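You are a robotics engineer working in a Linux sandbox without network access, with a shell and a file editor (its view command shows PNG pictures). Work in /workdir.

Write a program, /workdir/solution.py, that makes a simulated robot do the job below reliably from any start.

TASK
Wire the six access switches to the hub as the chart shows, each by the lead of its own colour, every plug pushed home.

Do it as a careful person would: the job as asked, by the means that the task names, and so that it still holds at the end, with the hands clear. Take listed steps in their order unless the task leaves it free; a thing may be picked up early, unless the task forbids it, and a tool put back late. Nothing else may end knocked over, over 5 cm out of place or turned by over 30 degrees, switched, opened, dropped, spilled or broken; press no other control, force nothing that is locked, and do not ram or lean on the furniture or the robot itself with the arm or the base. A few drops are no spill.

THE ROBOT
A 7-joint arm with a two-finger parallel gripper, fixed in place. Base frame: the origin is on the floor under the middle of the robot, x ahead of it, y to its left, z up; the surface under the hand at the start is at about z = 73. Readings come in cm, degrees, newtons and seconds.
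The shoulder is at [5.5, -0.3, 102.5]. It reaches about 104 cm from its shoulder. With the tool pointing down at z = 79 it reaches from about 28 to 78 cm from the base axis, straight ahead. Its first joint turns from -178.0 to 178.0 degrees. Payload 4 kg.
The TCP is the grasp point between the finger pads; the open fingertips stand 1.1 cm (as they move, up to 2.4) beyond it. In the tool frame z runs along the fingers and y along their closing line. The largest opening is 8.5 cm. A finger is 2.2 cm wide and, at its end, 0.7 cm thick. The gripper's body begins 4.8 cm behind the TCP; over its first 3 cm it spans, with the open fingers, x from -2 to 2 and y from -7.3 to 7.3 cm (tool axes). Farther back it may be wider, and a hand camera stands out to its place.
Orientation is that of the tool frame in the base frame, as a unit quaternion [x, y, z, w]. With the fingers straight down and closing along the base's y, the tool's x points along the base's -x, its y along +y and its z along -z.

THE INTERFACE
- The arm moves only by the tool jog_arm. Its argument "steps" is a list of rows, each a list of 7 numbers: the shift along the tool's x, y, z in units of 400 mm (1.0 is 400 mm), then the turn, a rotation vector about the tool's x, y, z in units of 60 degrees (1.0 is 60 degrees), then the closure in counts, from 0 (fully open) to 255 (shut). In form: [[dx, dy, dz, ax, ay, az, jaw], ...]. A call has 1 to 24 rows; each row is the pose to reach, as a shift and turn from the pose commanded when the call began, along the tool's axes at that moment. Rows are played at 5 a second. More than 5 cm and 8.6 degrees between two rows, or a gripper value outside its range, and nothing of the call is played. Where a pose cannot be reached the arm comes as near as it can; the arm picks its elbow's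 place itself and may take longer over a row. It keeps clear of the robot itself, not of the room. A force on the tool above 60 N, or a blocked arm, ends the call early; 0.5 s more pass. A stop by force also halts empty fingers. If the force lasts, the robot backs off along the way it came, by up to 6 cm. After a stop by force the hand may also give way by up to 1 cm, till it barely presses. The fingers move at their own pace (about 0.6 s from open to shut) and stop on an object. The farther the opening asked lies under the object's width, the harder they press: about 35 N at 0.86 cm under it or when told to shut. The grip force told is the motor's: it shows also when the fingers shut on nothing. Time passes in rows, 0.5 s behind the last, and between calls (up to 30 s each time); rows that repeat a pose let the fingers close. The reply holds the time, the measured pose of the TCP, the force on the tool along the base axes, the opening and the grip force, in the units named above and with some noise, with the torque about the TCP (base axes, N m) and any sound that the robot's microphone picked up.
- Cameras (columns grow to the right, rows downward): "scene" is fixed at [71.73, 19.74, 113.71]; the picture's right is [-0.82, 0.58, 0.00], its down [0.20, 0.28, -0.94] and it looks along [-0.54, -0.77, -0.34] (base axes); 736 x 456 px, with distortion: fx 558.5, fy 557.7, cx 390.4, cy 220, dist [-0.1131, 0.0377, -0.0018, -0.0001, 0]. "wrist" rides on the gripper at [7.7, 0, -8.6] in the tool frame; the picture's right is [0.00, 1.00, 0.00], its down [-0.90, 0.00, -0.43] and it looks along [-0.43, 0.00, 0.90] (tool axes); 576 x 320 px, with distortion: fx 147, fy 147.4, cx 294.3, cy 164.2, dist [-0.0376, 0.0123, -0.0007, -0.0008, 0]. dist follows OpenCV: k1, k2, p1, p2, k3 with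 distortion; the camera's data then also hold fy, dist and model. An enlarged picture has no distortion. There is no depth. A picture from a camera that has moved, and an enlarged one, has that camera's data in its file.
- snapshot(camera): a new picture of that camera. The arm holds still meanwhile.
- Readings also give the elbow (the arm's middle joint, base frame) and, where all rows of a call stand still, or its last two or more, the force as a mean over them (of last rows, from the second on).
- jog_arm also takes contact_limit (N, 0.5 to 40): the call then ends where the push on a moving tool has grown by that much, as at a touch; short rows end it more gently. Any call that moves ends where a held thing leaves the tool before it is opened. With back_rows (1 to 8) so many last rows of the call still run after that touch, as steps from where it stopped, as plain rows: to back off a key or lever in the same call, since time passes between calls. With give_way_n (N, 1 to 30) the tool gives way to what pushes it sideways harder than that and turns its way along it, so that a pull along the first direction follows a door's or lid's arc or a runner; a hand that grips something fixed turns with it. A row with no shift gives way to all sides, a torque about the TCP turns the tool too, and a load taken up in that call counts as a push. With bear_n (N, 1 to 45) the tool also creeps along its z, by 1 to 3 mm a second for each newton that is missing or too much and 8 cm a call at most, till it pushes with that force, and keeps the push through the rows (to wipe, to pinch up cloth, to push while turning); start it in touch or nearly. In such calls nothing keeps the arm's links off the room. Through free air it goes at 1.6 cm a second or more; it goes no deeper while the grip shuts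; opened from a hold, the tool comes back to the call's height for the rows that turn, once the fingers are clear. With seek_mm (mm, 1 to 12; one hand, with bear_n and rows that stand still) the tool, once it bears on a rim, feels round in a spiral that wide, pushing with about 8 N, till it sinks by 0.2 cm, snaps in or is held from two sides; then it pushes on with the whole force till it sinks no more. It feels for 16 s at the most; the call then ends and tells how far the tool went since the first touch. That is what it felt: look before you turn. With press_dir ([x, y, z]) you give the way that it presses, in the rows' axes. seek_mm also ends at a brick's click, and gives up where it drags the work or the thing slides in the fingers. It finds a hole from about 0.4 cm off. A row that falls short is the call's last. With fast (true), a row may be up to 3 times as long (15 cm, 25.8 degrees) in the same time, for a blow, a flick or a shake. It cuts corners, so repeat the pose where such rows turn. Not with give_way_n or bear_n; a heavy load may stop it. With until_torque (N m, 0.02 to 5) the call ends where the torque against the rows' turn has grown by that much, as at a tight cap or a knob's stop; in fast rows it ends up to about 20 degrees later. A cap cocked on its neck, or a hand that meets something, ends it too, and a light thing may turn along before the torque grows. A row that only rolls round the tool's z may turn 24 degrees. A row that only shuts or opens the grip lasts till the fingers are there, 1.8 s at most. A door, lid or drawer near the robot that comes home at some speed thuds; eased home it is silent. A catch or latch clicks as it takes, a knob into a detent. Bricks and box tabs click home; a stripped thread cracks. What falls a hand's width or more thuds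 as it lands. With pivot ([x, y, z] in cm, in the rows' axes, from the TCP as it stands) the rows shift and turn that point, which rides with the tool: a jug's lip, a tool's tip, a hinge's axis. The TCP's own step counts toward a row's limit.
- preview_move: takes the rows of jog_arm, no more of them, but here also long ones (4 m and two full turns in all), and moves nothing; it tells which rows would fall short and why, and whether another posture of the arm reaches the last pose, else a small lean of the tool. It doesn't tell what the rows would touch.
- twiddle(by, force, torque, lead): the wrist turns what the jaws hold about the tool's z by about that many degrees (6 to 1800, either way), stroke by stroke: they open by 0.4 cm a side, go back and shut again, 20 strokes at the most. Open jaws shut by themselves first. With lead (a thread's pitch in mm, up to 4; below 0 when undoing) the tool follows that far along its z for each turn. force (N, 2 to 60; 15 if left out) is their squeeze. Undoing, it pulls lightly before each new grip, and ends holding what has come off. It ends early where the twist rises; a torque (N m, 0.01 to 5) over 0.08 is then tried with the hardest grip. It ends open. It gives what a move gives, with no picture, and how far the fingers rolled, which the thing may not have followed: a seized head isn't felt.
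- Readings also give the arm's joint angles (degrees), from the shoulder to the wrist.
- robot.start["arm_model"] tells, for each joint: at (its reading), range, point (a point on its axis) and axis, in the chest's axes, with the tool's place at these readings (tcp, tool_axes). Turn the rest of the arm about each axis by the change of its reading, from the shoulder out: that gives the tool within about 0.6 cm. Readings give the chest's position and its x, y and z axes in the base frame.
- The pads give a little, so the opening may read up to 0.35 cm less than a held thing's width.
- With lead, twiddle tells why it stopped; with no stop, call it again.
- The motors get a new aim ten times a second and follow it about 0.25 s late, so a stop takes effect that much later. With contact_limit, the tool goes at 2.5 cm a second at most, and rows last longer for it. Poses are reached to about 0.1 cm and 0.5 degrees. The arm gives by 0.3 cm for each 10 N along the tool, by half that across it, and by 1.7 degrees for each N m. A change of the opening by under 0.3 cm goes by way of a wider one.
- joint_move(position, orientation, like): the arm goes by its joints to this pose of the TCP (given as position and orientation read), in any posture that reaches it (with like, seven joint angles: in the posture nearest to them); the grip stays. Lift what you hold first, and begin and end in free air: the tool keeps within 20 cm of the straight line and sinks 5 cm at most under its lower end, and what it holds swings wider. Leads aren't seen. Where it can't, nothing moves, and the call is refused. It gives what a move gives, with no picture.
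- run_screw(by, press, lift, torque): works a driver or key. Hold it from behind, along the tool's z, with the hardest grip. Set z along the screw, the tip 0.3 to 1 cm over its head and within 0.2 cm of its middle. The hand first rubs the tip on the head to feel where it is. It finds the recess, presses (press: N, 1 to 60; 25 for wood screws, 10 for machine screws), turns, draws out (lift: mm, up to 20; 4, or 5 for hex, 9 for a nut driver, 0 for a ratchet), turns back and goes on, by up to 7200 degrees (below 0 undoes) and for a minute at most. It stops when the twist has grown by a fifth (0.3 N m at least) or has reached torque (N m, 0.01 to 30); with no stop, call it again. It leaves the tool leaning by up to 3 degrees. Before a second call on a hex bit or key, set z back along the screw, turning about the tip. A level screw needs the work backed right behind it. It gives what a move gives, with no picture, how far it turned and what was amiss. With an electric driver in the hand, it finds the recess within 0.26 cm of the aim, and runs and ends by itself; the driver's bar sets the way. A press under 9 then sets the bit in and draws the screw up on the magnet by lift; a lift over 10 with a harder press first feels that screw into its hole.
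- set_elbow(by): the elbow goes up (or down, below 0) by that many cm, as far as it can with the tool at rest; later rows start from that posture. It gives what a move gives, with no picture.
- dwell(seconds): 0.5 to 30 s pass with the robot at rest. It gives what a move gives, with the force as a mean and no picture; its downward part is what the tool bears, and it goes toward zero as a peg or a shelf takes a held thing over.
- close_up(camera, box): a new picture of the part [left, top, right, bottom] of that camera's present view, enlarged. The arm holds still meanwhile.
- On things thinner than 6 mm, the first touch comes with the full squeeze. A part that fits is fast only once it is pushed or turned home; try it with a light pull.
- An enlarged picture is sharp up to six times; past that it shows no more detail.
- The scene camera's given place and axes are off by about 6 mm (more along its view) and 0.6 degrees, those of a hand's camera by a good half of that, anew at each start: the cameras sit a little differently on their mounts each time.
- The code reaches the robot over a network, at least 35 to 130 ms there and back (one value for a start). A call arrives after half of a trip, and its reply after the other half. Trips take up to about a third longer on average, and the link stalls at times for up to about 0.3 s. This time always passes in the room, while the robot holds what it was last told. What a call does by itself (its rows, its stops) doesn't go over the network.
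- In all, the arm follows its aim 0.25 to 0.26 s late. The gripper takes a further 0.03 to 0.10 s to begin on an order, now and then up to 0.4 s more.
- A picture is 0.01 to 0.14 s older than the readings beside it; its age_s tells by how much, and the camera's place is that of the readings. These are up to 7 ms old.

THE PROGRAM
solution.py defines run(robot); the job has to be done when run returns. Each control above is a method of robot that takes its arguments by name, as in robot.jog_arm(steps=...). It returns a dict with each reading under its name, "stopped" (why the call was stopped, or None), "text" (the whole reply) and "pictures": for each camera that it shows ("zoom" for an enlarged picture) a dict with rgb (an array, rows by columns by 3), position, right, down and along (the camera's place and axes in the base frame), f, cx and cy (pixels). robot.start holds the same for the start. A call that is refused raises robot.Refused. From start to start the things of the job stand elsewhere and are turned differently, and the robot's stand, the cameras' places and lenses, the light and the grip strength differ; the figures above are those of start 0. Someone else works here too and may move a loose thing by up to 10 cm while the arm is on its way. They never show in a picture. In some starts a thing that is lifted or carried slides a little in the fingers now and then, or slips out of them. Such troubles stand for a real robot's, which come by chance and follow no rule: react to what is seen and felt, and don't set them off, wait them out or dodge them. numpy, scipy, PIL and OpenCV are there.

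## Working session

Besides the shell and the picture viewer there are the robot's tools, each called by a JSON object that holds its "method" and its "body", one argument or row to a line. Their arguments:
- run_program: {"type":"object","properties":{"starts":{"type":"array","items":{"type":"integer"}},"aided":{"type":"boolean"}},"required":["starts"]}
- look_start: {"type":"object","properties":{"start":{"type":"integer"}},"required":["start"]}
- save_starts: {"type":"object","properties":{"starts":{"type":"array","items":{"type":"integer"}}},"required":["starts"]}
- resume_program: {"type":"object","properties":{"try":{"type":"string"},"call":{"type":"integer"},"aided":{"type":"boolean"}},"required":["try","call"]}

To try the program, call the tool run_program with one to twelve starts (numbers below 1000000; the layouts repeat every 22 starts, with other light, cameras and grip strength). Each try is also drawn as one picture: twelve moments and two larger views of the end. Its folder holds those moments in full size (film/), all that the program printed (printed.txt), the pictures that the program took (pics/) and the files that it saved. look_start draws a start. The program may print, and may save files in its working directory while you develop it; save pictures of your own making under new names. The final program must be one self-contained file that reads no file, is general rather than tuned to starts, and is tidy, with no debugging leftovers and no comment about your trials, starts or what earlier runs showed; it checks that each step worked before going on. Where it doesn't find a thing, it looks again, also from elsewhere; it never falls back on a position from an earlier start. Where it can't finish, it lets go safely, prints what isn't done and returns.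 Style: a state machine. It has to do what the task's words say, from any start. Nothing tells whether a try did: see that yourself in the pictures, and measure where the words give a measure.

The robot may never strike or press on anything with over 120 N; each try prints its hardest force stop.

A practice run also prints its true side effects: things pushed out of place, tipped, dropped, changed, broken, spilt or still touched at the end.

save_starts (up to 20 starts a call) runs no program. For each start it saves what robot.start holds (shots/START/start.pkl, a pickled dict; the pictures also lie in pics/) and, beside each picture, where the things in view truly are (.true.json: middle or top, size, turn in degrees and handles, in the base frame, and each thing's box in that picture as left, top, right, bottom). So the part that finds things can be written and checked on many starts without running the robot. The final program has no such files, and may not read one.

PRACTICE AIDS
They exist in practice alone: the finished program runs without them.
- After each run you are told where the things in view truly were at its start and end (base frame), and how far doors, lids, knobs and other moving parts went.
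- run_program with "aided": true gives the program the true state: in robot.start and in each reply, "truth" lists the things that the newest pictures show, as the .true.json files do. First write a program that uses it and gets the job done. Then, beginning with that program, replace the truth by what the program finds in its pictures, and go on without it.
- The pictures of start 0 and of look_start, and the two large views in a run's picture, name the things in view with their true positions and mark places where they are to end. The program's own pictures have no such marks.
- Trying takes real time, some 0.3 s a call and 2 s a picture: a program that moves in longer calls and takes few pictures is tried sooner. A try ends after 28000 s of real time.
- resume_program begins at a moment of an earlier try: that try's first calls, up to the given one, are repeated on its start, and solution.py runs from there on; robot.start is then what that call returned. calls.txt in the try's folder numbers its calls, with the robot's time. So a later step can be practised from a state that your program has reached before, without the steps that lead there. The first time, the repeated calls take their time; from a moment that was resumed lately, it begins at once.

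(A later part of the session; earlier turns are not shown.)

```bash
cd /workdir && ls && wc -l src/* && cat build.sh dev.py lg.sh && cat src/a_core.py src/b_arm.py
```

```text
base.py
build.sh
cal0.pkl
cam.py
dev.py
e1.py
e2.py
kin.py
lg.sh
mont.py
old
pics
runs
shots
solution.py
src
start0
t1.py
t10.py
t11.py
t12.py
t2.py
t3.py
t4.py
t5.py
t6.py
t7.py
t8.py
t9.py
v
  194 src/a_core.py
  203 src/b_arm.py
  165 src/c_row.py
   82 src/d_chart.py
  262 src/e_leads.py
  230 src/f_room.py
  409 src/g_job.py
   20 src/x_dev.py
 1565 total
#!/bin/bash
# dev build: all parts plus the logging helpers
cd /workdir; python3 - "$@" <<'PY'
import glob,sys
parts=[open(f).read().rstrip('\n')+'\n' for f in sorted(glob.glob('src/[a-x]_*.py'))]
parts+=[open(f).read() for f in sys.argv[1:]]
open('solution.py','w').write('\n\n'.join(parts))
PY
python3 -m pyflakes solution.py 2>/dev/null || python3 -c "import ast;ast.parse(open('solution.py').read())"
import json,glob,re,pickle,time,os,sys
for f in sorted(glob.glob('/workdir/src/[a-w]_*.py')): exec(compile(open(f).read(),f,'exec'))
np.set_printoptions(precision=3,suppress=True,linewidth=200)
def load(f,mount=None):
    d=json.load(open(f[:-4]+'.json')); d['rgb']=cv2.imread(f)[:,:,::-1].copy(); v=View(d,mount); v.name=os.path.basename(f); return v
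def pics(run,mount=None): return [load(f,mount) for f in sorted(glob.glob(f'/workdir/runs/{run}/pics/*.png'),key=lambda f:int(os.path.basename(f).split('_')[0]))]
def printed(run,key):
    for l in open(f'/workdir/runs/{run}/log.txt'):
        if l.startswith(key+' '): return np.array(eval(l[len(key)+1:]))
def save(im,n='a'): cv2.imwrite(f'/workdir/v/{n}.png',np.ascontiguousarray(im[:,:,::-1]))
def state(run,n):
    mount=printed(run,'mount'); b=Bench(printed(run,'sockets')); c=printed(run,'chart'); ch=Chart(c[:3],c[3]); ch.wiring={0:1,2:3,3:0,4:2,1:5,5:4}
    d=pickle.load(open(f'/workdir/runs/{run}/survey{n:02d}.pkl','rb'))
    vs=[View({**p,'rgb':cv2.imdecode(p['jpg'],1)[:,:,::-1].copy()},mount) for p in d['views']]
    s=int(run.split('start')[1]); st=pickle.load(open(f'/workdir/shots/{s%22}/start.pkl','rb'))
    class R: start=st
    return Arm(R),b,ch,vs,d['home']
#!/bin/bash
# lg.sh RUN [regex to keep]
for d in /workdir/runs/$1*; do echo "== $(basename $d)"; grep -E "${2:-.}" $d/log.txt | grep -v "^STATE\|^sockets\|^mount\|^wiring" | cut -c1-${3:-200}; done
"""Wires six access switches to their hub as the chart shows.

A state machine: find the row of switches, measure the sockets (which also calibrates the hand
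camera), read the chart, then, plug by plug: survey the leads, pick a plug up with the hand leaning,
stand it upright over its socket, push it home and check it.  Units are cm, degrees and newtons.
"""
from collections import Counter
from dataclasses import dataclass
from enum import Enum, auto
from itertools import product

import cv2
import numpy as np
from scipy.ndimage import binary_fill_holes, map_coordinates
from scipy.optimize import least_squares, linear_sum_assignment, minimize
from scipy.sparse.csgraph import dijkstra
from scipy.spatial import cKDTree
from scipy.spatial.transform import Rotation

UP = np.array([0.0, 0.0, 1.0])
COLOURS = ("red", "orange", "yellow", "green", "blue", "purple")
HUES = ((-22, 13), (13, 38), (38, 78), (95, 172), (207, 243), (250, 312))

# Sizes of the things.
TABLE_Z = 73.0
HUB_HEIGHT, HUB_PITCH, HUB_DISC = 2.6, 3.4, 0.76
CAP_HEIGHT, CAP_RADIUS, CAP_TO_SOCKET = 2.3, 3.0, 4.3
BLOCK_HEIGHT, RING_OUTER, RING_INNER = 2.0, 0.85, 0.5
BARREL_RADIUS, BARREL_LENGTH, RELIEF_LENGTH, PIN_LENGTH = 0.55, 2.8, 0.9, 1.4
CABLE_RADIUS, CABLE_LENGTH = 0.2, 42.0
HUB_BOX = ((-10.7, -4.1, 0.0), (10.7, 3.3, HUB_HEIGHT))
HUB_FEET = ((7.0, -6.3, 0.0), (9.5, 5.5, 0.5))
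BLOCK_BOX = ((-1.4, -3.0, -BLOCK_HEIGHT), (1.4, 1.4, 0.0))
CHART_WIDTH, CHART_HEIGHT, CHART_LEAN, CHART_FOOT = 43.0, 29.7, 30.0, 0.9
CHART_TOP_ROW, CHART_PITCH, CHART_DISC_X, CHART_LINE_END_X, CHART_BOX_X = 22.0, 3.865, -17.1, 2.45, 4.55

# Sizes of the robot.
UPPER_ARM, FOREARM, HAND_LENGTH = 42.1, 31.4, 31.0
FINGER_CORNER = np.array([-1.1, 0.0, 2.4])
RELEASE_WIDTH = 1.8

# The numerals 1 to 6 as the chart prints them, row by row, 2 mm to a mark.
NUMERALS = (
    "........ ...###.. ..####.. ..####.. ...###.. ...###.. ...###.. "
    "...###.. ...###.. ...###.. ...###.. ...###.. ...###.. ........",
    "........ .#####.. .######. .##..##. .##..##. .##.###. ....###. "
    "...###.. ...##... ..###... .###.... .######. .######. ........",
    "........ ..####.. .######. .##..##. .....##. ....###. ...####. "
    "....###. .....##. .##..##. .##..##. .######. .######. ........",
    "........ ...####. ..#####. ..#####. ..#####. ..#####. .##.###. "
    ".##.###. .##.###. #######. ######## ....###. ....###. ........",
    "........ .######. .######. .##..... .#####.. .######. .######. "
    ".....##. .....##. .##..##. .##..##. .######. .######. ........",
    "........ ..####.. .######. .##..##. .##..... .##..... .######. "
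    ".######. .##..##. .##..##. .##..##. .######. ..####.. ........",
)


# ---------------------------------------------------------------- geometry

def unit(v):
    v = np.asarray(v, float)
    return v / np.linalg.norm(v, axis=-1, keepdims=True)


def wrap(angle):
    return (angle + 180.0) % 360.0 - 180.0


def heading(v):
    return float(np.degrees(np.arctan2(v[1], v[0])))


def level(yaw):
    return np.array([np.cos(np.radians(yaw)), np.sin(np.radians(yaw)), 0.0])


def turn(axis, angle):
    return Rotation.from_rotvec(np.radians(angle) * np.asarray(axis, float)).as_matrix()


def angle_between(a, b):
    return float(np.degrees(np.arccos(np.clip(unit(a) @ unit(b), -1, 1))))


def tool_axes(yaw, tilt):
    """The camera's side of the hand faces `yaw`; the fingers lean that way by `tilt`."""
    x = level(yaw)
    return np.column_stack([x, np.cross(-UP, x), -UP]) @ turn([0, 1, 0], tilt)


def yaw_and_tilt(axes):
    yaw = heading([-axes[1, 1], axes[0, 1]])
    return yaw, float(np.degrees(np.arctan2(axes[:, 2] @ level(yaw), -axes[2, 2])))


def disc(radius):
    n = int(radius)
    rows, cols = np.mgrid[-n:n + 1, -n:n + 1]
    return (np.hypot(rows, cols) <= radius).astype(np.uint8)


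class Sheet:
    """A rectangle of a plane, sampled as a picture: columns run along `across`, rows along `along`."""

    def __init__(self, origin, across, along, span_across, span_along, step):
        self.across, self.along, self.step = np.asarray(across), np.asarray(along), step
        self.corner = origin + span_across[0] * self.across + span_along[0] * self.along
        self.shape = (int(round((span_along[1] - span_along[0]) / step)) + 1,
                      int(round((span_across[1] - span_across[0]) / step)) + 1)

    @classmethod
    def around(cls, centre, half, step):
        return cls(np.asarray(centre, float), level(0), level(90), (-half, half), (-half, half), step)

    def point(self, col, row):
        return self.corner + self.step * (np.multiply.outer(col, self.across) + np.multiply.outer(row, self.along))

    def grid(self):
        rows, cols = np.indices(self.shape)
        return self.point(cols, rows)


# ---------------------------------------------------------------- pictures

def colour_labels(rgb):
    """For each pixel the index of its lead colour, or -1."""
    hue, sat, value = cv2.split(cv2.cvtColor(rgb.astype(np.float32) / 255, cv2.COLOR_RGB2HSV))
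    hue = (hue + 30) % 360 - 30
    labels = np.full(hue.shape, -1, np.int8)
    for index, (low, high) in enumerate(HUES):
        floor = {"blue": 0.47, "green": 0.36, "purple": 0.36}.get(COLOURS[index], 0.44)
        labels[(hue >= low) & (hue < high) & (sat > floor) & (sat * value > 0.09)] = index
    return labels


class View:
    """A picture with its camera.  `mount` corrects the camera's place: a shift and a turn in its own axes."""

    def __init__(self, picture, mount=None):
        self.rgb = picture["rgb"]
        self.told_place = np.array(picture["position"], float)
        self.told_axes = np.array([picture["right"], picture["down"], picture["along"]], float)
        self.focal = np.array([picture["f"], picture.get("fy", picture["f"])], float)
        self.centre = np.array([picture["cx"], picture["cy"]], float)
        self.dist = np.array(picture.get("dist", np.zeros(5)), float)
        self.size = np.array(self.rgb.shape[1::-1])
        self._labels = None
        self.correct(np.zeros(6) if mount is None else mount)

    def correct(self, mount):
        self.place = self.told_place + mount[:3] @ self.told_axes
        self.axes = Rotation.from_rotvec(mount[3:]).as_matrix() @ self.told_axes

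    @property
    def labels(self):
        if self._labels is None:
            self._labels = colour_labels(cv2.GaussianBlur(self.rgb, (0, 0), 0.6))
        return self._labels

    def project(self, points):
        q = (np.asarray(points) - self.place) @ self.axes.T
        xy = np.clip(q[..., :2] / np.maximum(q[..., 2:], 1e-3), -4, 4)
        if self.dist.any():
            k1, k2, p1, p2, k3 = self.dist
            x, y = xy[..., 0], xy[..., 1]
            r2 = x * x + y * y
            gain = 1 + r2 * (k1 + r2 * (k2 + r2 * k3))
            xy = np.stack([x * gain + 2 * p1 * x * y + p2 * (r2 + 2 * x * x),
                           y * gain + p1 * (r2 + 2 * y * y) + 2 * p2 * x * y], -1)
        return xy * self.focal + self.centre

    def sees(self, points, margin=0):
        pixels = self.project(points)
        return ((pixels >= margin) & (pixels <= self.size - 1 - margin)).all(-1)

    def scale(self, point):
        """Pixels for each cm at that point."""
        return self.focal[0] / ((point - self.place) @ self.axes[2])

    def rays(self, pixels):
        """Directions through pixels of a picture without distortion."""
        return np.column_stack([(pixels - self.centre) / self.focal, np.ones(len(pixels))]) @ self.axes

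    def lookup(self, image, points, outside):
        """The values of an image of this view's size at these points."""
        pixels = np.rint(self.project(points)).astype(int)
        inside = ((pixels >= 0) & (pixels < self.size)).all(-1)
        pixels[~inside] = 0
        return np.where(inside, image[pixels[..., 1], pixels[..., 0]], outside)

    def sample(self, points, image=None):
        pixels = self.project(points).astype(np.float32)
        return cv2.remap(self.rgb if image is None else image, pixels[..., 0], pixels[..., 1], cv2.INTER_LINEAR)
# ---------------------------------------------------------------- the arm

@dataclass
class Pose:
    """A pose of the TCP.  The yaw is not wrapped, so it also says which way round the wrist turns."""
    place: np.ndarray
    yaw: float
    tilt: float

    @property
    def axes(self):
        return tool_axes(self.yaw, self.tilt)

    def shifted(self, by):
        return Pose(self.place + by, self.yaw, self.tilt)

    def towards(self, other, share):
        return Pose(self.place + share * (other.place - self.place),
                    self.yaw + share * (other.yaw - self.yaw), self.tilt + share * (other.tilt - self.tilt))

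    def to_base(self, points):
        return self.place + np.asarray(points) @ self.axes.T

    def to_tool(self, points):
        return (np.asarray(points) - self.place) @ self.axes


def path_through(poses, step, twist):
    """Poses along a route, at most `step` cm and `twist` degrees apart; the first is left out."""
    path = []
    for a, b in zip(poses, poses[1:]):
        need = max(np.linalg.norm(b.place - a.place) / step, np.hypot(b.yaw - a.yaw, b.tilt - a.tilt) / twist)
        count = max(1, int(np.ceil(need)))
        path += [a.towards(b, k / count) for k in range(1, count + 1)]
    return path


class Arm:
    """Moves the hand and takes the hand camera's pictures."""

    def __init__(self, robot):
        self.robot = robot
        self.mount = np.zeros(6)
        self.heard = ""
        self.shoulder = np.array(robot.start["chest position"]) + [robot.start["arm_model"]["point"][0][0], 0, 0]
        self.pose = None
        self.note(robot.start)
        self.jaw = self.counts(self.width)
        self.wide = View(robot.start["pictures"]["wrist"])
        self.lens_place = self.axes.T @ (self.wide.told_place - self.pose.place)
        self.lens_axes = self.wide.told_axes @ self.axes

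    def note(self, reply):
        place = np.array(reply["position"], float)
        self.axes = Rotation.from_quat(reply["orientation"]).as_matrix()
        yaw, tilt = yaw_and_tilt(self.axes)
        self.joints = np.array(reply["joint angles"], float)
        near = self.bearing(place) + self.joints[6]
        self.pose = Pose(place, near + wrap(yaw - near), tilt)
        self.width, self.stopped = reply["grip_width"], reply["stopped"]
        self.reply = reply  # dev
        self.force = np.array(reply.get("mean force", reply["contact_force"]), float)
        self.elbow = np.array(reply["elbow"], float)
        self.heard += " ".join(line for line in reply["text"].splitlines() if line.startswith("heard"))
        return reply

    @staticmethod
    def counts(width):
        return float(np.clip(255 * (1 - width / 8.5), 0, 255))

    def to_base(self, points):
        return self.pose.place + np.asarray(points) @ self.axes.T

    def to_tool(self, points):
        return (np.asarray(points) - self.pose.place) @ self.axes

    def bearing(self, place):
        return heading(place - self.shoulder)

    def facing(self, place, yaw, tilt):
        """The pose with this yaw that keeps the last joint nearest the middle of its range."""
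        out = self.bearing(place)
        return Pose(np.asarray(place, float), out + wrap(yaw - out), tilt)

    def strain(self, pose):
        """How near the arm is to its limits at this pose: 0 at ease, 1 and more out of reach."""
        pointing = pose.axes[:, 2]
        span = pose.place - HAND_LENGTH * pointing - self.shoulder
        length = np.linalg.norm(span)
        if not 24.5 < length < UPPER_ARM + FOREARM - 0.5:
            return 2.0
        span /= length
        bend = np.arccos((FOREARM ** 2 + length ** 2 - UPPER_ARM ** 2) / (2 * FOREARM * length))
        side = unit(np.cross(span, UP))
        swing = np.radians(np.arange(-60, 61, 10))
        forearm = np.cos(bend) * span - np.sin(bend) * (np.outer(np.cos(swing), np.cross(side, span))
                                                        + np.outer(np.sin(swing), side))
        wrist = np.degrees(np.arccos(np.clip(forearm @ pointing, -1, 1))).min()
        return max(0.0, (wrist - 95) / 19, (length - 64) / 8, (33 - length) / 7,
                   (abs(pose.yaw - self.bearing(pose.place)) - 130) / 60)

    def rows(self, poses):
        rows = []
        for pose in poses:
            shift = self.axes.T @ (pose.place - self.pose.place) / 40
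            spin = Rotation.from_matrix(self.axes.T @ pose.axes).as_rotvec(degrees=True) / 60
            rows.append([*map(float, shift), *map(float, spin), self.jaw])
        return rows

    def can_follow(self, *route):
        poses = path_through([self.pose, *route], 25, 35)
        if len(poses) > 24:
            poses = path_through([self.pose, *route], 60, 70)
        try:
            return "would fall short" not in self.robot.preview_move(steps=self.rows(poses))["text"]
        except self.robot.Refused:
            return False

    def go(self, *route, step=4.0, twist=8.0, limit=None):
        """Follows a route; True if the hand got to its end.  With `limit` it stops at a push of that many N."""
        path = path_through([self.pose, *route], step, twist)
        options = {} if limit is None else {"contact_limit": limit}
        while path:
            part, path = path[:20], path[20:]
            reply = self.note(self.robot.jog_arm(steps=self.rows(part), **options))
            if reply["stopped"] or not self.is_at(part[-1], 0.7, 3.0):
                return False
        return True

    def is_at(self, pose, distance, angle):
        twist = np.degrees(Rotation.from_matrix(self.axes.T @ pose.axes).magnitude())
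        return np.linalg.norm(pose.place - self.pose.place) <= distance and twist <= angle

    def press(self, force, rows):
        """Creeps straight down, for the time of so many rows, till the hand bears on something with this force."""
        self.note(self.robot.jog_arm(steps=[[0.0] * 6 + [self.jaw]] * rows, bear_n=force,
                                     press_dir=(-self.axes[2]).tolist()))

    def grip(self, width):
        self.jaw = self.counts(width)
        self.note(self.robot.jog_arm(steps=[[0.0] * 6 + [self.jaw]] * 2))

    def raise_elbow(self):
        try:
            self.note(self.robot.set_elbow(by=30))
        except self.robot.Refused:
            pass

    def aimed_at(self, target, yaw, tilt, distance, above_axis=12.0):
        """The pose from which the camera sees `target` that far off, a little above its axis and the fingers."""
        sight = unit(self.lens_axes[2] - np.tan(np.radians(above_axis)) * self.lens_axes[1])
        return self.facing(target - tool_axes(yaw, tilt) @ (self.lens_place + distance * sight), yaw, tilt)

    def snapshot(self):
        return View(self.robot.snapshot(camera="wrist")["pictures"]["wrist"], self.mount)

    def wide_view(self):
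        """The hand camera's present field of view, with no new picture."""
        self.wide.told_place = self.pose.place + self.axes @ self.lens_place
        self.wide.told_axes = self.lens_axes @ self.axes.T
        self.wide.correct(self.mount)
        return self.wide

    def close_up(self, points):
        """An enlarged picture that holds these points."""
        return View(zoom_on(self.robot, "wrist", self.wide_view(), points), self.mount)

    def mosaic(self, points, zoom=2.4):
        """Enlarged pictures that cover these points, joined into one."""
        wide = self.wide_view()
        pixels = np.clip(wide.project(points), 0, wide.size)
        low, high = pixels.min(0), pixels.max(0)
        counts = np.maximum(np.ceil((high - low) * zoom / wide.size - 0.15), 1).astype(int)
        step = (high - low) / counts
        tiles = [enlarge(self.robot, "wrist", wide.size, low + step * cell - 3, low + step * cell + step + 3)
                 for cell in np.ndindex(*counts)]
        focal = zoom * wide.focal[0]
        corners = np.array([(np.array([[0, 0], wide.size]) - [t["cx"], t["cy"]]) * focal / t["f"] for t in tiles])
        centre = -corners[:, 0].min(0)
        width, height = (corners[:, 1].max(0) + centre).astype(int)
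        rgb = np.zeros((height, width, 3), np.uint8)
        for tile in sorted(tiles, key=lambda t: t["f"]):
            gain = focal / tile["f"]
            warp = np.array([[gain, 0, centre[0] - gain * tile["cx"]], [0, gain, centre[1] - gain * tile["cy"]]])
            cv2.warpAffine(tile["rgb"], warp, (width, height), rgb, cv2.INTER_LINEAR, cv2.BORDER_TRANSPARENT)
        return View({**tiles[-1], "rgb": rgb, "f": focal, "cx": centre[0], "cy": centre[1]}, self.mount)


def enlarge(robot, camera, size, low, high):
    half = size / 2 * np.clip(np.max((high - low) / size), 1 / 6, 1)
    middle = np.clip((low + high) / 2, half, size - half)
    box = [int(round(edge)) for edge in (*(middle - half), *(middle + half))]
    return robot.close_up(camera=camera, box=box)["pictures"]["zoom"]


def zoom_on(robot, camera, wide, points):
    pixels = np.clip(wide.project(points), 0, wide.size)
    return enlarge(robot, camera, wide.size, pixels.min(0), pixels.max(0))


def box_around(points, margin):
    """Points that span the given ones and a margin on the level."""
    return np.concatenate([np.atleast_2d(points) + margin * level(yaw) for yaw in range(0, 360, 45)])
```

```bash
cd /workdir && cat src/c_row.py src/d_chart.py
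```

```text
# ---------------------------------------------------------------- the switches and the hub

def find_caps(view, table_z):
    """The switches' caps in a picture: {colour index: centre}."""
    sheet = Sheet.around([0, 0, table_z + CAP_HEIGHT], 90, 0.3)
    flat = view.sample(sheet.grid())
    labels = colour_labels(flat)
    brightness = flat.max(2)
    around = np.radians(np.arange(0, 360, 10))
    caps = {}
    for colour in range(len(COLOURS)):
        mask = cv2.morphologyEx((labels == colour).astype(np.uint8), cv2.MORPH_CLOSE, disc(4))
        mask = cv2.morphologyEx(binary_fill_holes(mask).astype(np.uint8), cv2.MORPH_OPEN, disc(5))
        best = 0.0
        for contour in cv2.findContours(mask, cv2.RETR_EXTERNAL, cv2.CHAIN_APPROX_NONE)[0]:
            (col, row), sides, _ = cv2.minAreaRect(contour)
            short, long = sorted(np.multiply(sides, sheet.step))
            if not (1.4 * CAP_RADIUS < short < 2.5 * CAP_RADIUS and long < 3.2 * CAP_RADIUS):
                continue
            reach = np.linspace(1.15, 1.5, 4)[:, None] * CAP_RADIUS / sheet.step
            rim = map_coordinates(brightness, [row + reach * np.sin(around), col + reach * np.cos(around)], order=0)
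            dark = np.mean(((rim > 0) & (rim < 0.5 * brightness[int(row), int(col)] + 15)).any(0))
            if dark > max(best, 0.25):
                best, caps[colour] = dark, sheet.point(col, row)
    return in_line(caps)


def in_line(points):
    """The largest subset of a dict of points that lies in one row."""
    best = {}
    for a in points.values():
        for b in points.values():
            if 5 < np.linalg.norm(b - a) < 75:
                normal = np.cross(UP, unit(b - a))
                row = {k: p for k, p in points.items()
                       if abs((p - a) @ normal) < 4 and np.linalg.norm(p - (a + b) / 2) < 70}
                best = max(best, row, key=len)
    return best


def socket_contrast(flat, colour):
    """What stands out at a socket: darkness on the hub (colour None), colourfulness on a switch."""
    flat = flat.astype(np.float32)
    if colour is None:
        return -flat.mean(2)
    return flat.max(2) - flat.min(2)


def socket_response(view, sheet, colour):
    """How much each place of the sheet looks like the middle of a socket."""
    grid = sheet.grid()
    flat = view.sample(grid)
    outer, inner = (HUB_DISC, -1.0) if colour is None else (RING_OUTER, RING_INNER)
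    half = int(round((outer + 0.3) / sheet.step))
    radius = np.hypot(*np.mgrid[-half:half + 1, -half:half + 1]) * sheet.step
    pattern = np.clip(np.minimum(outer - radius, radius - inner) / sheet.step, -1, 1).astype(np.float32)
    contrast = socket_contrast(flat, colour)
    response = np.pad(cv2.matchTemplate(contrast, pattern, cv2.TM_CCOEFF_NORMED), half)
    response[cv2.erode(view.sees(grid).astype(np.uint8), disc(half)) == 0] = 0
    if colour is not None:
        own = cv2.blur((colour_labels(flat) == colour).astype(np.float32), (2 * half, 2 * half))
        response[own < 0.08] = 0
    return response, contrast


def find_socket(view, guess, colour, search):
    """The middle of the socket near `guess`, on the level of `guess`, or None."""
    sheet = Sheet.around(guess, search + 1.3, 0.04)
    response, contrast = socket_response(view, sheet, colour)
    row, col = np.unravel_index(response.argmax(), response.shape)
    if response[row, col] < 0.45:
        return None
    middle = np.array([col, row], float)
    spokes = np.array([level(yaw)[:2] for yaw in np.arange(0, 360, 7.5)])
    radii = ((HUB_DISC if colour is None else RING_OUTER) + np.arange(-0.2, 0.201, 0.01)) / sheet.step
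    design = np.column_stack([spokes, np.ones(len(spokes))])
    for _ in range(2):
        places = middle + spokes[:, None] * radii[:, None]
        drop = np.maximum(-np.diff(map_coordinates(contrast, [places[..., 1], places[..., 0]], order=1)), 0) ** 3
        edge = drop @ (radii[1:] + radii[:-1]) / 2 / (drop.sum(1) + 1e-9)
        fit = least_squares(lambda x: design @ x - edge, [0, 0, radii.mean()], loss="cauchy", f_scale=0.3)
        middle += fit.x[:2]
    return sheet.point(*middle) if np.mean(np.abs(fit.fun) < 0.6) > 0.6 else None


def find_hub(view, middle, across):
    """Rough places of the six hub sockets, in order along `across`, or None."""
    best, sockets = 0.4, None
    for skew in (-3, -1.5, 0, 1.5, 3):
        axis = turn(UP, skew) @ across
        sheet = Sheet(middle, axis, np.cross(UP, axis), (-16, 16), (-6, 6), HUB_PITCH / 35)
        response = cv2.dilate(socket_response(view, sheet, None)[0], np.ones((3, 7), np.uint8))
        width = response.shape[1] - 5 * 35
        total = np.mean([response[:, 35 * k:35 * k + width] for k in range(6)], 0)
        row, col = np.unravel_index(cv2.blur(total, (5, 3)).argmax(), total.shape)
        if total[row, col] > best:
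            best, sockets = total[row, col], sheet.point(col + 35 * np.arange(6), np.full(6, row))
    return sockets


class Bench:
    """The sockets: 0 to 5 are the hub's, in the order of their numbers; 6 to 11 the switches', by colour."""

    def __init__(self, sockets):
        self.sockets = np.array(sockets, float)
        self.sightings = []

    @property
    def caps(self):
        return self.sockets[6:] - CAP_TO_SOCKET * self.away + (CAP_HEIGHT - BLOCK_HEIGHT) * UP

    @property
    def table_z(self):
        return self.sockets[0, 2] - HUB_HEIGHT

    @property
    def across(self):
        return unit(self.sockets[5] - self.sockets[0])

    @property
    def away(self):
        return np.cross(UP, self.across)

    @property
    def origin(self):
        return self.sockets[:6].mean(0) - HUB_HEIGHT * UP

    def point(self, across, away, up=0.0):
        return self.origin + across * self.across + away * self.away + up * UP

    def local(self, points):
        return (np.asarray(points) - self.origin) @ np.column_stack([self.across, self.away, UP])

    def times_seen(self, index):
        return sum(seen == index for seen, _, _ in self.sightings)

    def look(self, view, search):
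        """Notes every socket that this picture shows well."""
        for index, socket in enumerate(self.sockets):
            if view.sees(socket, 15) and view.scale(socket) > 8 and unit(view.place - socket)[2] > 0.55:
                found = find_socket(view, socket, None if index < 6 else index - 6, search)
                if found is not None:
                    self.sightings.append((index, view, view.project(found)))

    def adjust(self, mount):
        """Fits the sockets and the camera's mount to all sightings; returns the mount and the misses in cm."""
        def unpack(x):
            hub = x[6:9] + np.outer(np.arange(6) - 2.5, HUB_PITCH * level(x[9]))
            return np.vstack([hub, np.column_stack([x[11:].reshape(6, 2), np.full(6, x[8] + x[10])])])

        def misses(x):
            sockets = unpack(x)
            for view in {view for _, view, _ in self.sightings}:
                view.correct(x[:6])
            return np.array([(view.project(sockets[i]) - pixel) / view.scale(sockets[i])
                             for i, view, pixel in self.sightings])

        step_down = BLOCK_HEIGHT - HUB_HEIGHT
        start = np.r_[mount, self.sockets[:6].mean(0), heading(self.across), step_down, self.sockets[6:, :2].ravel()]
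        expected = np.r_[np.zeros(6), start[6:]]
        spread = np.r_[[0.4] * 3, [0.008] * 3, [3.0] * 4, 0.3, [3.0] * 12]
        fit = least_squares(lambda x: np.r_[misses(x).ravel() / 0.015, 0.7 * (x - expected) / spread], start,
                            loss="soft_l1", f_scale=2.0, x_scale=spread)
        self.sockets = unpack(fit.x)
        return fit.x[:6], np.linalg.norm(misses(fit.x), axis=1)
# ---------------------------------------------------------------- the chart

class Chart:
    """The leaning card: where it stands, and which hub socket it gives each colour."""

    def __init__(self, foot, yaw, lean=CHART_LEAN):
        self.foot, self.across = np.asarray(foot, float), level(yaw)
        self.upward = turn(self.across, -lean) @ UP
        self.normal = np.cross(self.across, self.upward)
        self.wiring = None

    def point(self, across, up):
        return self.foot + np.multiply.outer(across, self.across) + np.multiply.outer(up, self.upward)

    def marks(self):
        """The middle of each row's disc and the end of its line, from the top row down."""
        heights = CHART_TOP_ROW - CHART_PITCH * np.arange(6)
        return np.stack([self.point(np.full(6, x), heights) for x in (CHART_DISC_X, CHART_LINE_END_X)], 1)

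    def clearance(self, points):
        """Distance to the card, with the space behind it counted as part of it."""
        offset = np.asarray(points) - self.foot
        front = offset @ self.normal
        outside = [np.abs(offset @ self.across) - CHART_WIDTH / 2, offset @ self.upward - CHART_HEIGHT,
                   np.maximum(front, -front - 16)]
        return np.linalg.norm(np.maximum(outside, 0), axis=0) + np.minimum(np.max(outside, 0), 0)

    def numeral_scores(self, view, row):
        """How well the numeral in a row's box matches each of 1 to 6."""
        middle = self.point(CHART_BOX_X, CHART_TOP_ROW - CHART_PITCH * row)
        sheet = Sheet(middle, self.across, -self.upward, (-1.6, 1.6), (-1.9, 1.9), 0.1)
        ink = -view.sample(sheet.grid()).astype(np.float32).mean(2)
        scores = []
        for glyph in NUMERALS:
            pattern = np.array([[mark == "#" for mark in line] for line in glyph.split()], np.float32)
            pattern = cv2.GaussianBlur(cv2.resize(pattern, None, fx=2, fy=2), (0, 0), 0.7)
            scores.append(cv2.matchTemplate(ink, pattern, cv2.TM_CCOEFF_NORMED).max())
        return scores


def chart_rows(view):
    """For each colour seen as a disc with a line to its right: the pixels of the disc and of the line's end."""
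    rows = {}
    for colour in range(len(COLOURS)):
        mask = cv2.morphologyEx((view.labels == colour).astype(np.uint8), cv2.MORPH_CLOSE, np.ones((1, 7), np.uint8))
        count, parts, stats, _ = cv2.connectedComponentsWithStats(mask)
        for part in sorted(range(1, count), key=lambda k: -stats[k, cv2.CC_STAT_WIDTH])[:6]:
            shape = (parts == part).astype(np.uint8)
            depth = cv2.distanceTransform(shape, cv2.DIST_L2, 5)
            middle = np.argwhere(depth > 0.6 * depth.max()).mean(0)[::-1]
            pixels = np.argwhere(shape)[:, ::-1]
            end = pixels[pixels[:, 0] == pixels[:, 0].max()].mean(0)
            if depth.max() > 4 and 7 < (end[0] - middle[0]) / depth.max() < 24 \
                    and middle[0] - pixels[:, 0].min() < 2.5 * depth.max() and len(pixels) < 16 * depth.max() ** 2:
                rows[colour] = (middle, end)
                break
    return rows


def read_chart(view, bench):
    """The chart as this picture shows it, or None if it can't be read for certain."""
    rows = chart_rows(view)
    if len(rows) < len(COLOURS):
        return None
    colours = sorted(rows, key=lambda colour: rows[colour][0][1])
    pixels = np.array([rows[colour] for colour in colours])

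    def chart_at(x):
        return Chart([x[0], x[1], bench.table_z + CHART_FOOT], x[2], x[3])

    start = [*bench.point(0, 32)[:2], heading(bench.across), CHART_LEAN]
    fit = least_squares(lambda x: np.r_[(view.project(chart_at(x).marks()) - pixels).ravel(), x[3] - CHART_LEAN],
                        start, loss="soft_l1")
    if np.median(np.abs(fit.fun)) > 2:
        return None
    chart = chart_at(fit.x)
    scores = np.array([chart.numeral_scores(view, row) for row in range(6)])
    numerals = linear_sum_assignment(-scores)[1]
    if scores[np.arange(6), numerals].min() < 0.6 or np.sum(scores.argmax(1) == numerals) < 5:
        return None
    chart.wiring = {colour: int(numeral) for colour, numeral in zip(colours, numerals)}
    return chart
```

```bash
cd /workdir && cat src/e_leads.py
```

```text
# ---------------------------------------------------------------- the leads

def outline_table(sides, ends):
    """Outline points as columns: place along the plug, radius, angle round it, and the end (1, -1) they mark."""
    rows = [(ahead, radius, 90, 0) for places, radius in sides for ahead in places]
    rows += [(ahead, radius, arc, np.sign(ahead + 1)) for ahead, radius, arcs in ends for arc in arcs]
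    return np.array([(a, r, sign * np.radians(arc), end) for a, r, arc, end in rows for sign in (-1, 1)]).T


LOOSE_OUTLINE = outline_table([(np.linspace(-0.25, -2.55, 7), 0.543)],
                              [(0.0, 0.5, (26, 38, 50)), (-BARREL_LENGTH, 0.5, (60, 66))])
HELD_OUTLINE = outline_table([((-0.12, -0.19, -0.26), 0.543), ((0.3, 0.55, 0.8, 1.05), 0.175), ((1.28,), 0.137),
                              ((-3.0,), 0.371), ((-3.25,), 0.335), ((-3.5,), 0.299)],
                             [(PIN_LENGTH, 0.04, (90,)), (0.0, 0.5, (5, 15, 26, 36, 46, 56)),
                              (-BARREL_LENGTH, 0.5, (60, 66)), (-BARREL_LENGTH - RELIEF_LENGTH, 0.265, (55, 65))])


@dataclass
class Plug:
    """`face` is the middle of the barrel's front face; `way` points along the pin."""
    colour: int
    face: np.ndarray
    way: np.ndarray
    score: float = 0.0

    def at(self, ahead):
        return self.face + np.multiply.outer(ahead, self.way)

    @property
    def middle(self):
        return self.at(-BARREL_LENGTH / 2)

    @property
    def tail(self):
        return self.at(-BARREL_LENGTH - RELIEF_LENGTH)

    @property
    def pitch(self):
        return float(np.degrees(np.arcsin(np.clip(self.way[2], -1, 1))))

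    def seen_from(self, pose):
        """This plug in the tool frame of a pose."""
        return Plug(self.colour, pose.to_tool(self.face), self.way @ pose.axes)

    def carried_to(self, pose):
        """This plug, given in the tool frame, with the hand at a pose."""
        return Plug(self.colour, pose.to_base(self.face), pose.axes @ self.way)


def colourfulness(rgb, colour):
    """How strongly each pixel has this colour, whatever its brightness."""
    hue = np.radians(np.mean(HUES[colour]) - np.array([0, 120, 240]))
    rgb = rgb.astype(np.float32)
    strength = rgb @ np.cos(hue).astype(np.float32) / (rgb.max(-1) + 15)
    aside = rgb @ np.sin(hue).astype(np.float32) / (rgb.max(-1) + 15)
    return np.maximum(strength - 1.5 * np.abs(aside), 0)


def plug_likeness(views, colour, faces, ways):
    """For many guesses at once: how much of a plug's shape has the colour, less how much around it has."""
    inside = [(s, r) for s in (-0.2, -0.8, -1.35, -1.9, -2.5) for r in (-0.36, 0, 0.36)] + [(-3.1, 0), (-3.5, 0)] * 3
    outside = [(s, r) for s in (-0.3, -1.35, -2.4, -3.3) for r in (-0.78, 0.78)] + [(0.6, 0), (1.0, 0)] * 3
    ahead, aside = np.array(inside + outside).T
    weight = np.r_[np.full(len(inside), 1 / len(inside)), np.full(len(outside), -1 / len(outside))]
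    total = 0
    for view in views:
        sides = unit(np.cross(ways, faces - view.place))
        points = faces[:, None] + ahead[:, None] * ways[:, None] + aside[:, None] * sides[:, None]
        total = total + (view.lookup(view.labels, points, -1) == colour) @ weight
    return total / len(views)


def plug_outline(plug, eye, held):
    """Points on a plug's outline as seen from `eye`, and the directions that lead out of it there."""
    ahead, radius, arc, end = HELD_OUTLINE if held else LOOSE_OUTLINE
    side = unit(np.cross(plug.way, plug.face - eye))
    near = np.cross(plug.way, side)
    centres = plug.at(ahead)
    hidden = np.where(end * ((eye - centres) @ plug.way) > 0, -1, 1)
    points = centres + radius[:, None] * (np.outer(hidden * np.cos(arc), near) + np.outer(np.sin(arc), side))
    return points, np.outer(end, plug.way) + np.outer(np.sign(arc) * (end == 0), side)


def outline_edges(view, plug, search, held):
    """The edge near each outline point: pixels, their normals, and which were found."""
    points, normals = plug_outline(plug, view.place, held)
    pixels = view.project(points)
    across = unit(view.project(points + 0.05 * normals) - pixels)
    scale = view.scale(plug.face)
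    steps = np.arange(-search * scale - 1, search * scale + 1.01, 0.5)
    places = (pixels[:, None] + steps[:, None] * across[:, None]).astype(np.float32)
    profile = cv2.remap(view.rgb, places[..., 0], places[..., 1], cv2.INTER_LINEAR).astype(np.float32)
    if held:
        drop = np.linalg.norm(np.diff(cv2.GaussianBlur(np.sqrt(profile + 4), (7, 1), 1.2), axis=1), axis=2) / 5
    else:
        drop = np.maximum(-np.diff(cv2.GaussianBlur(colourfulness(profile, plug.colour), (7, 1), 1.2), axis=1), 0)
    peak = drop.argmax(1)
    weight = drop ** 2 * (np.abs(np.arange(drop.shape[1]) - peak[:, None]) <= 3)
    offset = weight @ (steps[1:] - 0.25) / (weight.sum(1) + 1e-12)
    found = (drop.max(1) > 0.02) & (peak > 0) & (peak < drop.shape[1] - 1) & view.sees(points, 3)
    return pixels + offset[:, None] * across, across, found


def fit_plug(views, plug, side, spread, searches, held=False):
    """Moves a plug till its outline lies on the edges in the views; its score is the share of the outline that fits.

    `spread` gives the likely errors: along the plug, across it and along `side`, then the tilts to those two.
    """
    axes = np.array([plug.way, np.cross(side, plug.way), side])

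    def moved(x):
        way = unit(plug.way + x[3:] @ axes[1:])
        return Plug(plug.colour, plug.middle + x[:3] @ axes + way * BARREL_LENGTH / 2, way)

    def misses(x):
        now = moved(x)
        return np.array([((view.project(plug_outline(now, view.place, held)[0]) - pixels) * across).sum(1) * found
                         for view, (pixels, across, found) in zip(views, edges)])

    x = np.zeros(5)
    for search in searches:
        edges = [outline_edges(view, moved(x), search, held) for view in views]
        x = least_squares(lambda x: np.r_[misses(x).ravel(), x / spread], x, loss="cauchy", f_scale=0.8,
                          x_scale=spread, ftol=1e-3).x
    allowed = max(1.2, (0.02 if held else 0.04) * max(view.scale(plug.face) for view in views))
    fits = (np.abs(misses(x)) < allowed) & np.array([found for _, _, found in edges])
    ends = (HELD_OUTLINE if held else LOOSE_OUTLINE)[3] != 0
    result = moved(x)
    result.score = min(fits[:, ends].mean(), fits[:, ~ends].mean()) if held else fits.mean()
    return result


def fit_loose_plug(views, plug):
    side = unit(np.cross(plug.way, UP + 0.01))
    return fit_plug(views, plug, side, np.array([1.0, 1.0, 1.0, 0.5, 0.5]), (0.35, 0.2, 0.15))


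def fit_held_plug(view, plug, side):
    """The plug between the fingers, which close along `side`.  It may have slid or turned since it was last seen."""
    def fit(guess):
        return fit_plug([view], guess, side, np.array([0.5, 0.4, 0.2, 0.2, 0.05]), (0.2, 0.1, 0.06, 0.05), held=True)

    best = fit(plug)
    for swing, slide in product((0, 18, -18), (0, 0.3, -0.3, 0.6, -0.6, 0.9, -0.9, 1.2, -1.2)):
        if best.score > 0.72:
            break
        way = turn(side, swing) @ plug.way
        other = fit(Plug(plug.colour, plug.at(-2.2) + (2.2 + slide) * way, way))
        if other.score > best.score + 0.08:
            best = other
    return best


def laid_flat(plug, table_z, doubt):
    """The plug flat on the table if both ends of its barrel are within `doubt` of that, else as it is."""
    if np.abs(plug.at(np.array([0, -BARREL_LENGTH]))[:, 2] - table_z - BARREL_RADIUS).max() > doubt:
        return plug
    way = level(heading(plug.way))
    return Plug(plug.colour, np.r_[plug.middle[:2], table_z + BARREL_RADIUS] + way * BARREL_LENGTH / 2, way, plug.score)


class Leads:
    """The leads in three views from above: points of each cable, and the plugs."""

    def __init__(self, views, bench, chart):
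        self.views, self.bench = views, bench
        for view in views:
            self.blank_fixed_colours(view, bench, chart)
        self.points, self.plugs = [], []
        for colour in range(len(COLOURS)):
            points, girth = self.carve(colour)
            keep = (chart.clearance(points) > 0.7) | (points[:, 2] < bench.table_z + 1.3)
            self.points.append(thinned(points[keep], 0.25))
            self.plugs.append(self.find_plugs(colour, points[keep], girth[keep]))

    @staticmethod
    def blank_fixed_colours(view, bench, chart):
        """Takes the caps, their socket rings and the chart's discs out of a view's colour labels."""
        circle = np.array([level(yaw) for yaw in range(0, 360, 20)])
        for colour in range(len(COLOURS)):
            cap = bench.caps[colour] + (CAP_RADIUS + 0.15) * circle
            shapes = [np.vstack([cap, cap - 1.1 * UP]), bench.sockets[6 + colour] + (RING_OUTER + 0.15) * circle]
            shapes += [middle + 2.1 * circle[:, :2] @ [chart.across, chart.upward] for middle, _ in chart.marks()]
            blank = np.zeros(view.labels.shape, np.uint8)
            for shape in shapes:
                if view.sees(shape).any():
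                    cv2.fillConvexPoly(blank, cv2.convexHull(np.rint(view.project(shape)).astype(np.int32)), 1)
            view.labels[(blank > 0) & (view.labels == colour)] = -1

    def carve(self, colour):
        """Points that have the colour in all views, and the least half-width in cm that it has there."""
        masks = [(view.labels == colour).astype(np.uint8) for view in self.views]
        first = self.views[0]
        rays = first.rays(np.argwhere(masks[0])[:, ::-1])
        rays = rays[rays[:, 2] < -0.3]
        ground = self.bench.local(first.place + rays * (self.bench.table_z - first.place[2]) / rays[:, 2:])
        rays = rays[(np.abs(ground[:, 0]) < 75) & (ground[:, 1] > -25) & (ground[:, 1] < 50)]
        heights = self.bench.table_z + np.r_[np.arange(0.1, 4, 0.15), np.arange(4, 20, 0.25)]
        points = (first.place + rays[:, None] * ((heights - first.place[2]) / rays[:, 2:])[..., None]).reshape(-1, 3)
        for view, mask in zip(self.views[1:], masks[1:]):
            points = points[view.lookup(mask, points, 0) > 0]
        girth = np.full(len(points), np.inf)
        for view, mask in zip(self.views, masks):
            depth = cv2.distanceTransform(cv2.morphologyEx(mask, cv2.MORPH_CLOSE, disc(2)), cv2.DIST_L2, 5) - 0.5
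            girth = np.minimum(girth, view.lookup(depth, points, 0) / view.scale(points))
        return points, girth

    def find_plugs(self, colour, points, girth):
        ways = np.array([np.cos(pitch) * level(yaw) + np.sin(pitch) * UP for yaw in range(0, 360, 10)
                         for pitch in np.radians([-85, -60, -40, -20, 0, 20, 40])])
        ahead = BARREL_LENGTH / 2 + np.arange(-1.0, 1.01, 0.25)
        plugs = []
        for _ in range(5):
            if not len(points) or girth.max() < 0.27:
                break
            near = np.linalg.norm(points - points[girth.argmax()], axis=1)
            core = (near < 1.5) & (girth > 0.75 * girth.max())
            middle = points[core].mean(0)
            faces = (middle + ahead[:, None, None] * ways).reshape(-1, 3)
            guesses = np.tile(ways, (len(ahead), 1))
            likeness = plug_likeness(self.views, colour, faces, guesses)
            best = likeness.argmax()
            used = near < 1.5
            if likeness[best] > 0.45:
                plug = fit_loose_plug(self.views, Plug(colour, faces[best], guesses[best]))
                likeness = plug_likeness(self.views, colour, plug.face[None], plug.way[None])[0]
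                plug.score = min(likeness, plug.score + 0.15)
                if plug.score > 0.55 and all(np.linalg.norm(plug.middle - p.middle) > 1.0 for p in plugs):
                    plugs.append(plug)
                    used |= distance_to_segment(points, plug.face, plug.tail) < 1.1
            points, girth = points[~used], girth[~used]
        return sorted(plugs, key=lambda plug: -plug.score)[:2]


def trace_cable(points, start, reverse=False):
    """The middle line of a cable's points, in steps of about 1 cm, from `start` to the far end or the other way."""
    nodes = thinned(points, 0.6)
    if len(nodes) < 5:
        return np.empty((0, 3))
    gaps = np.linalg.norm(nodes[:, None] - nodes, axis=2)
    lengths, before = dijkstra(np.where(gaps < 5, gaps + 2 * np.maximum(gaps - 1.2, 0), 0), return_predecessors=True,
                               indices=np.linalg.norm(nodes - start, axis=1).argmin())
    node, path = np.where(np.isfinite(lengths), lengths, -1).argmax(), []
    while node >= 0:
        middle = points[np.linalg.norm((points - nodes[node]) * [1, 1, 0.6], axis=1) < 0.8].mean(0)
        if not path or np.linalg.norm(middle - path[-1]) > 0.8:
            path.append(middle)
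        node = before[node]
    return np.array(path if reverse else path[::-1])


def thinned(points, cell):
    """One point, the mean, for each cube of that size."""
    if not len(points):
        return points
    _, group, counts = np.unique(np.floor(points / cell), axis=0, return_inverse=True, return_counts=True)
    return np.stack([np.bincount(group.ravel(), points[:, k]) for k in range(3)], 1) / counts[:, None]


def distance_to_segment(points, a, b):
    share = np.clip((points - a) @ (b - a) / ((b - a) @ (b - a)), 0, 1)
    return np.linalg.norm(points - a - np.multiply.outer(share, b - a), axis=-1)
```

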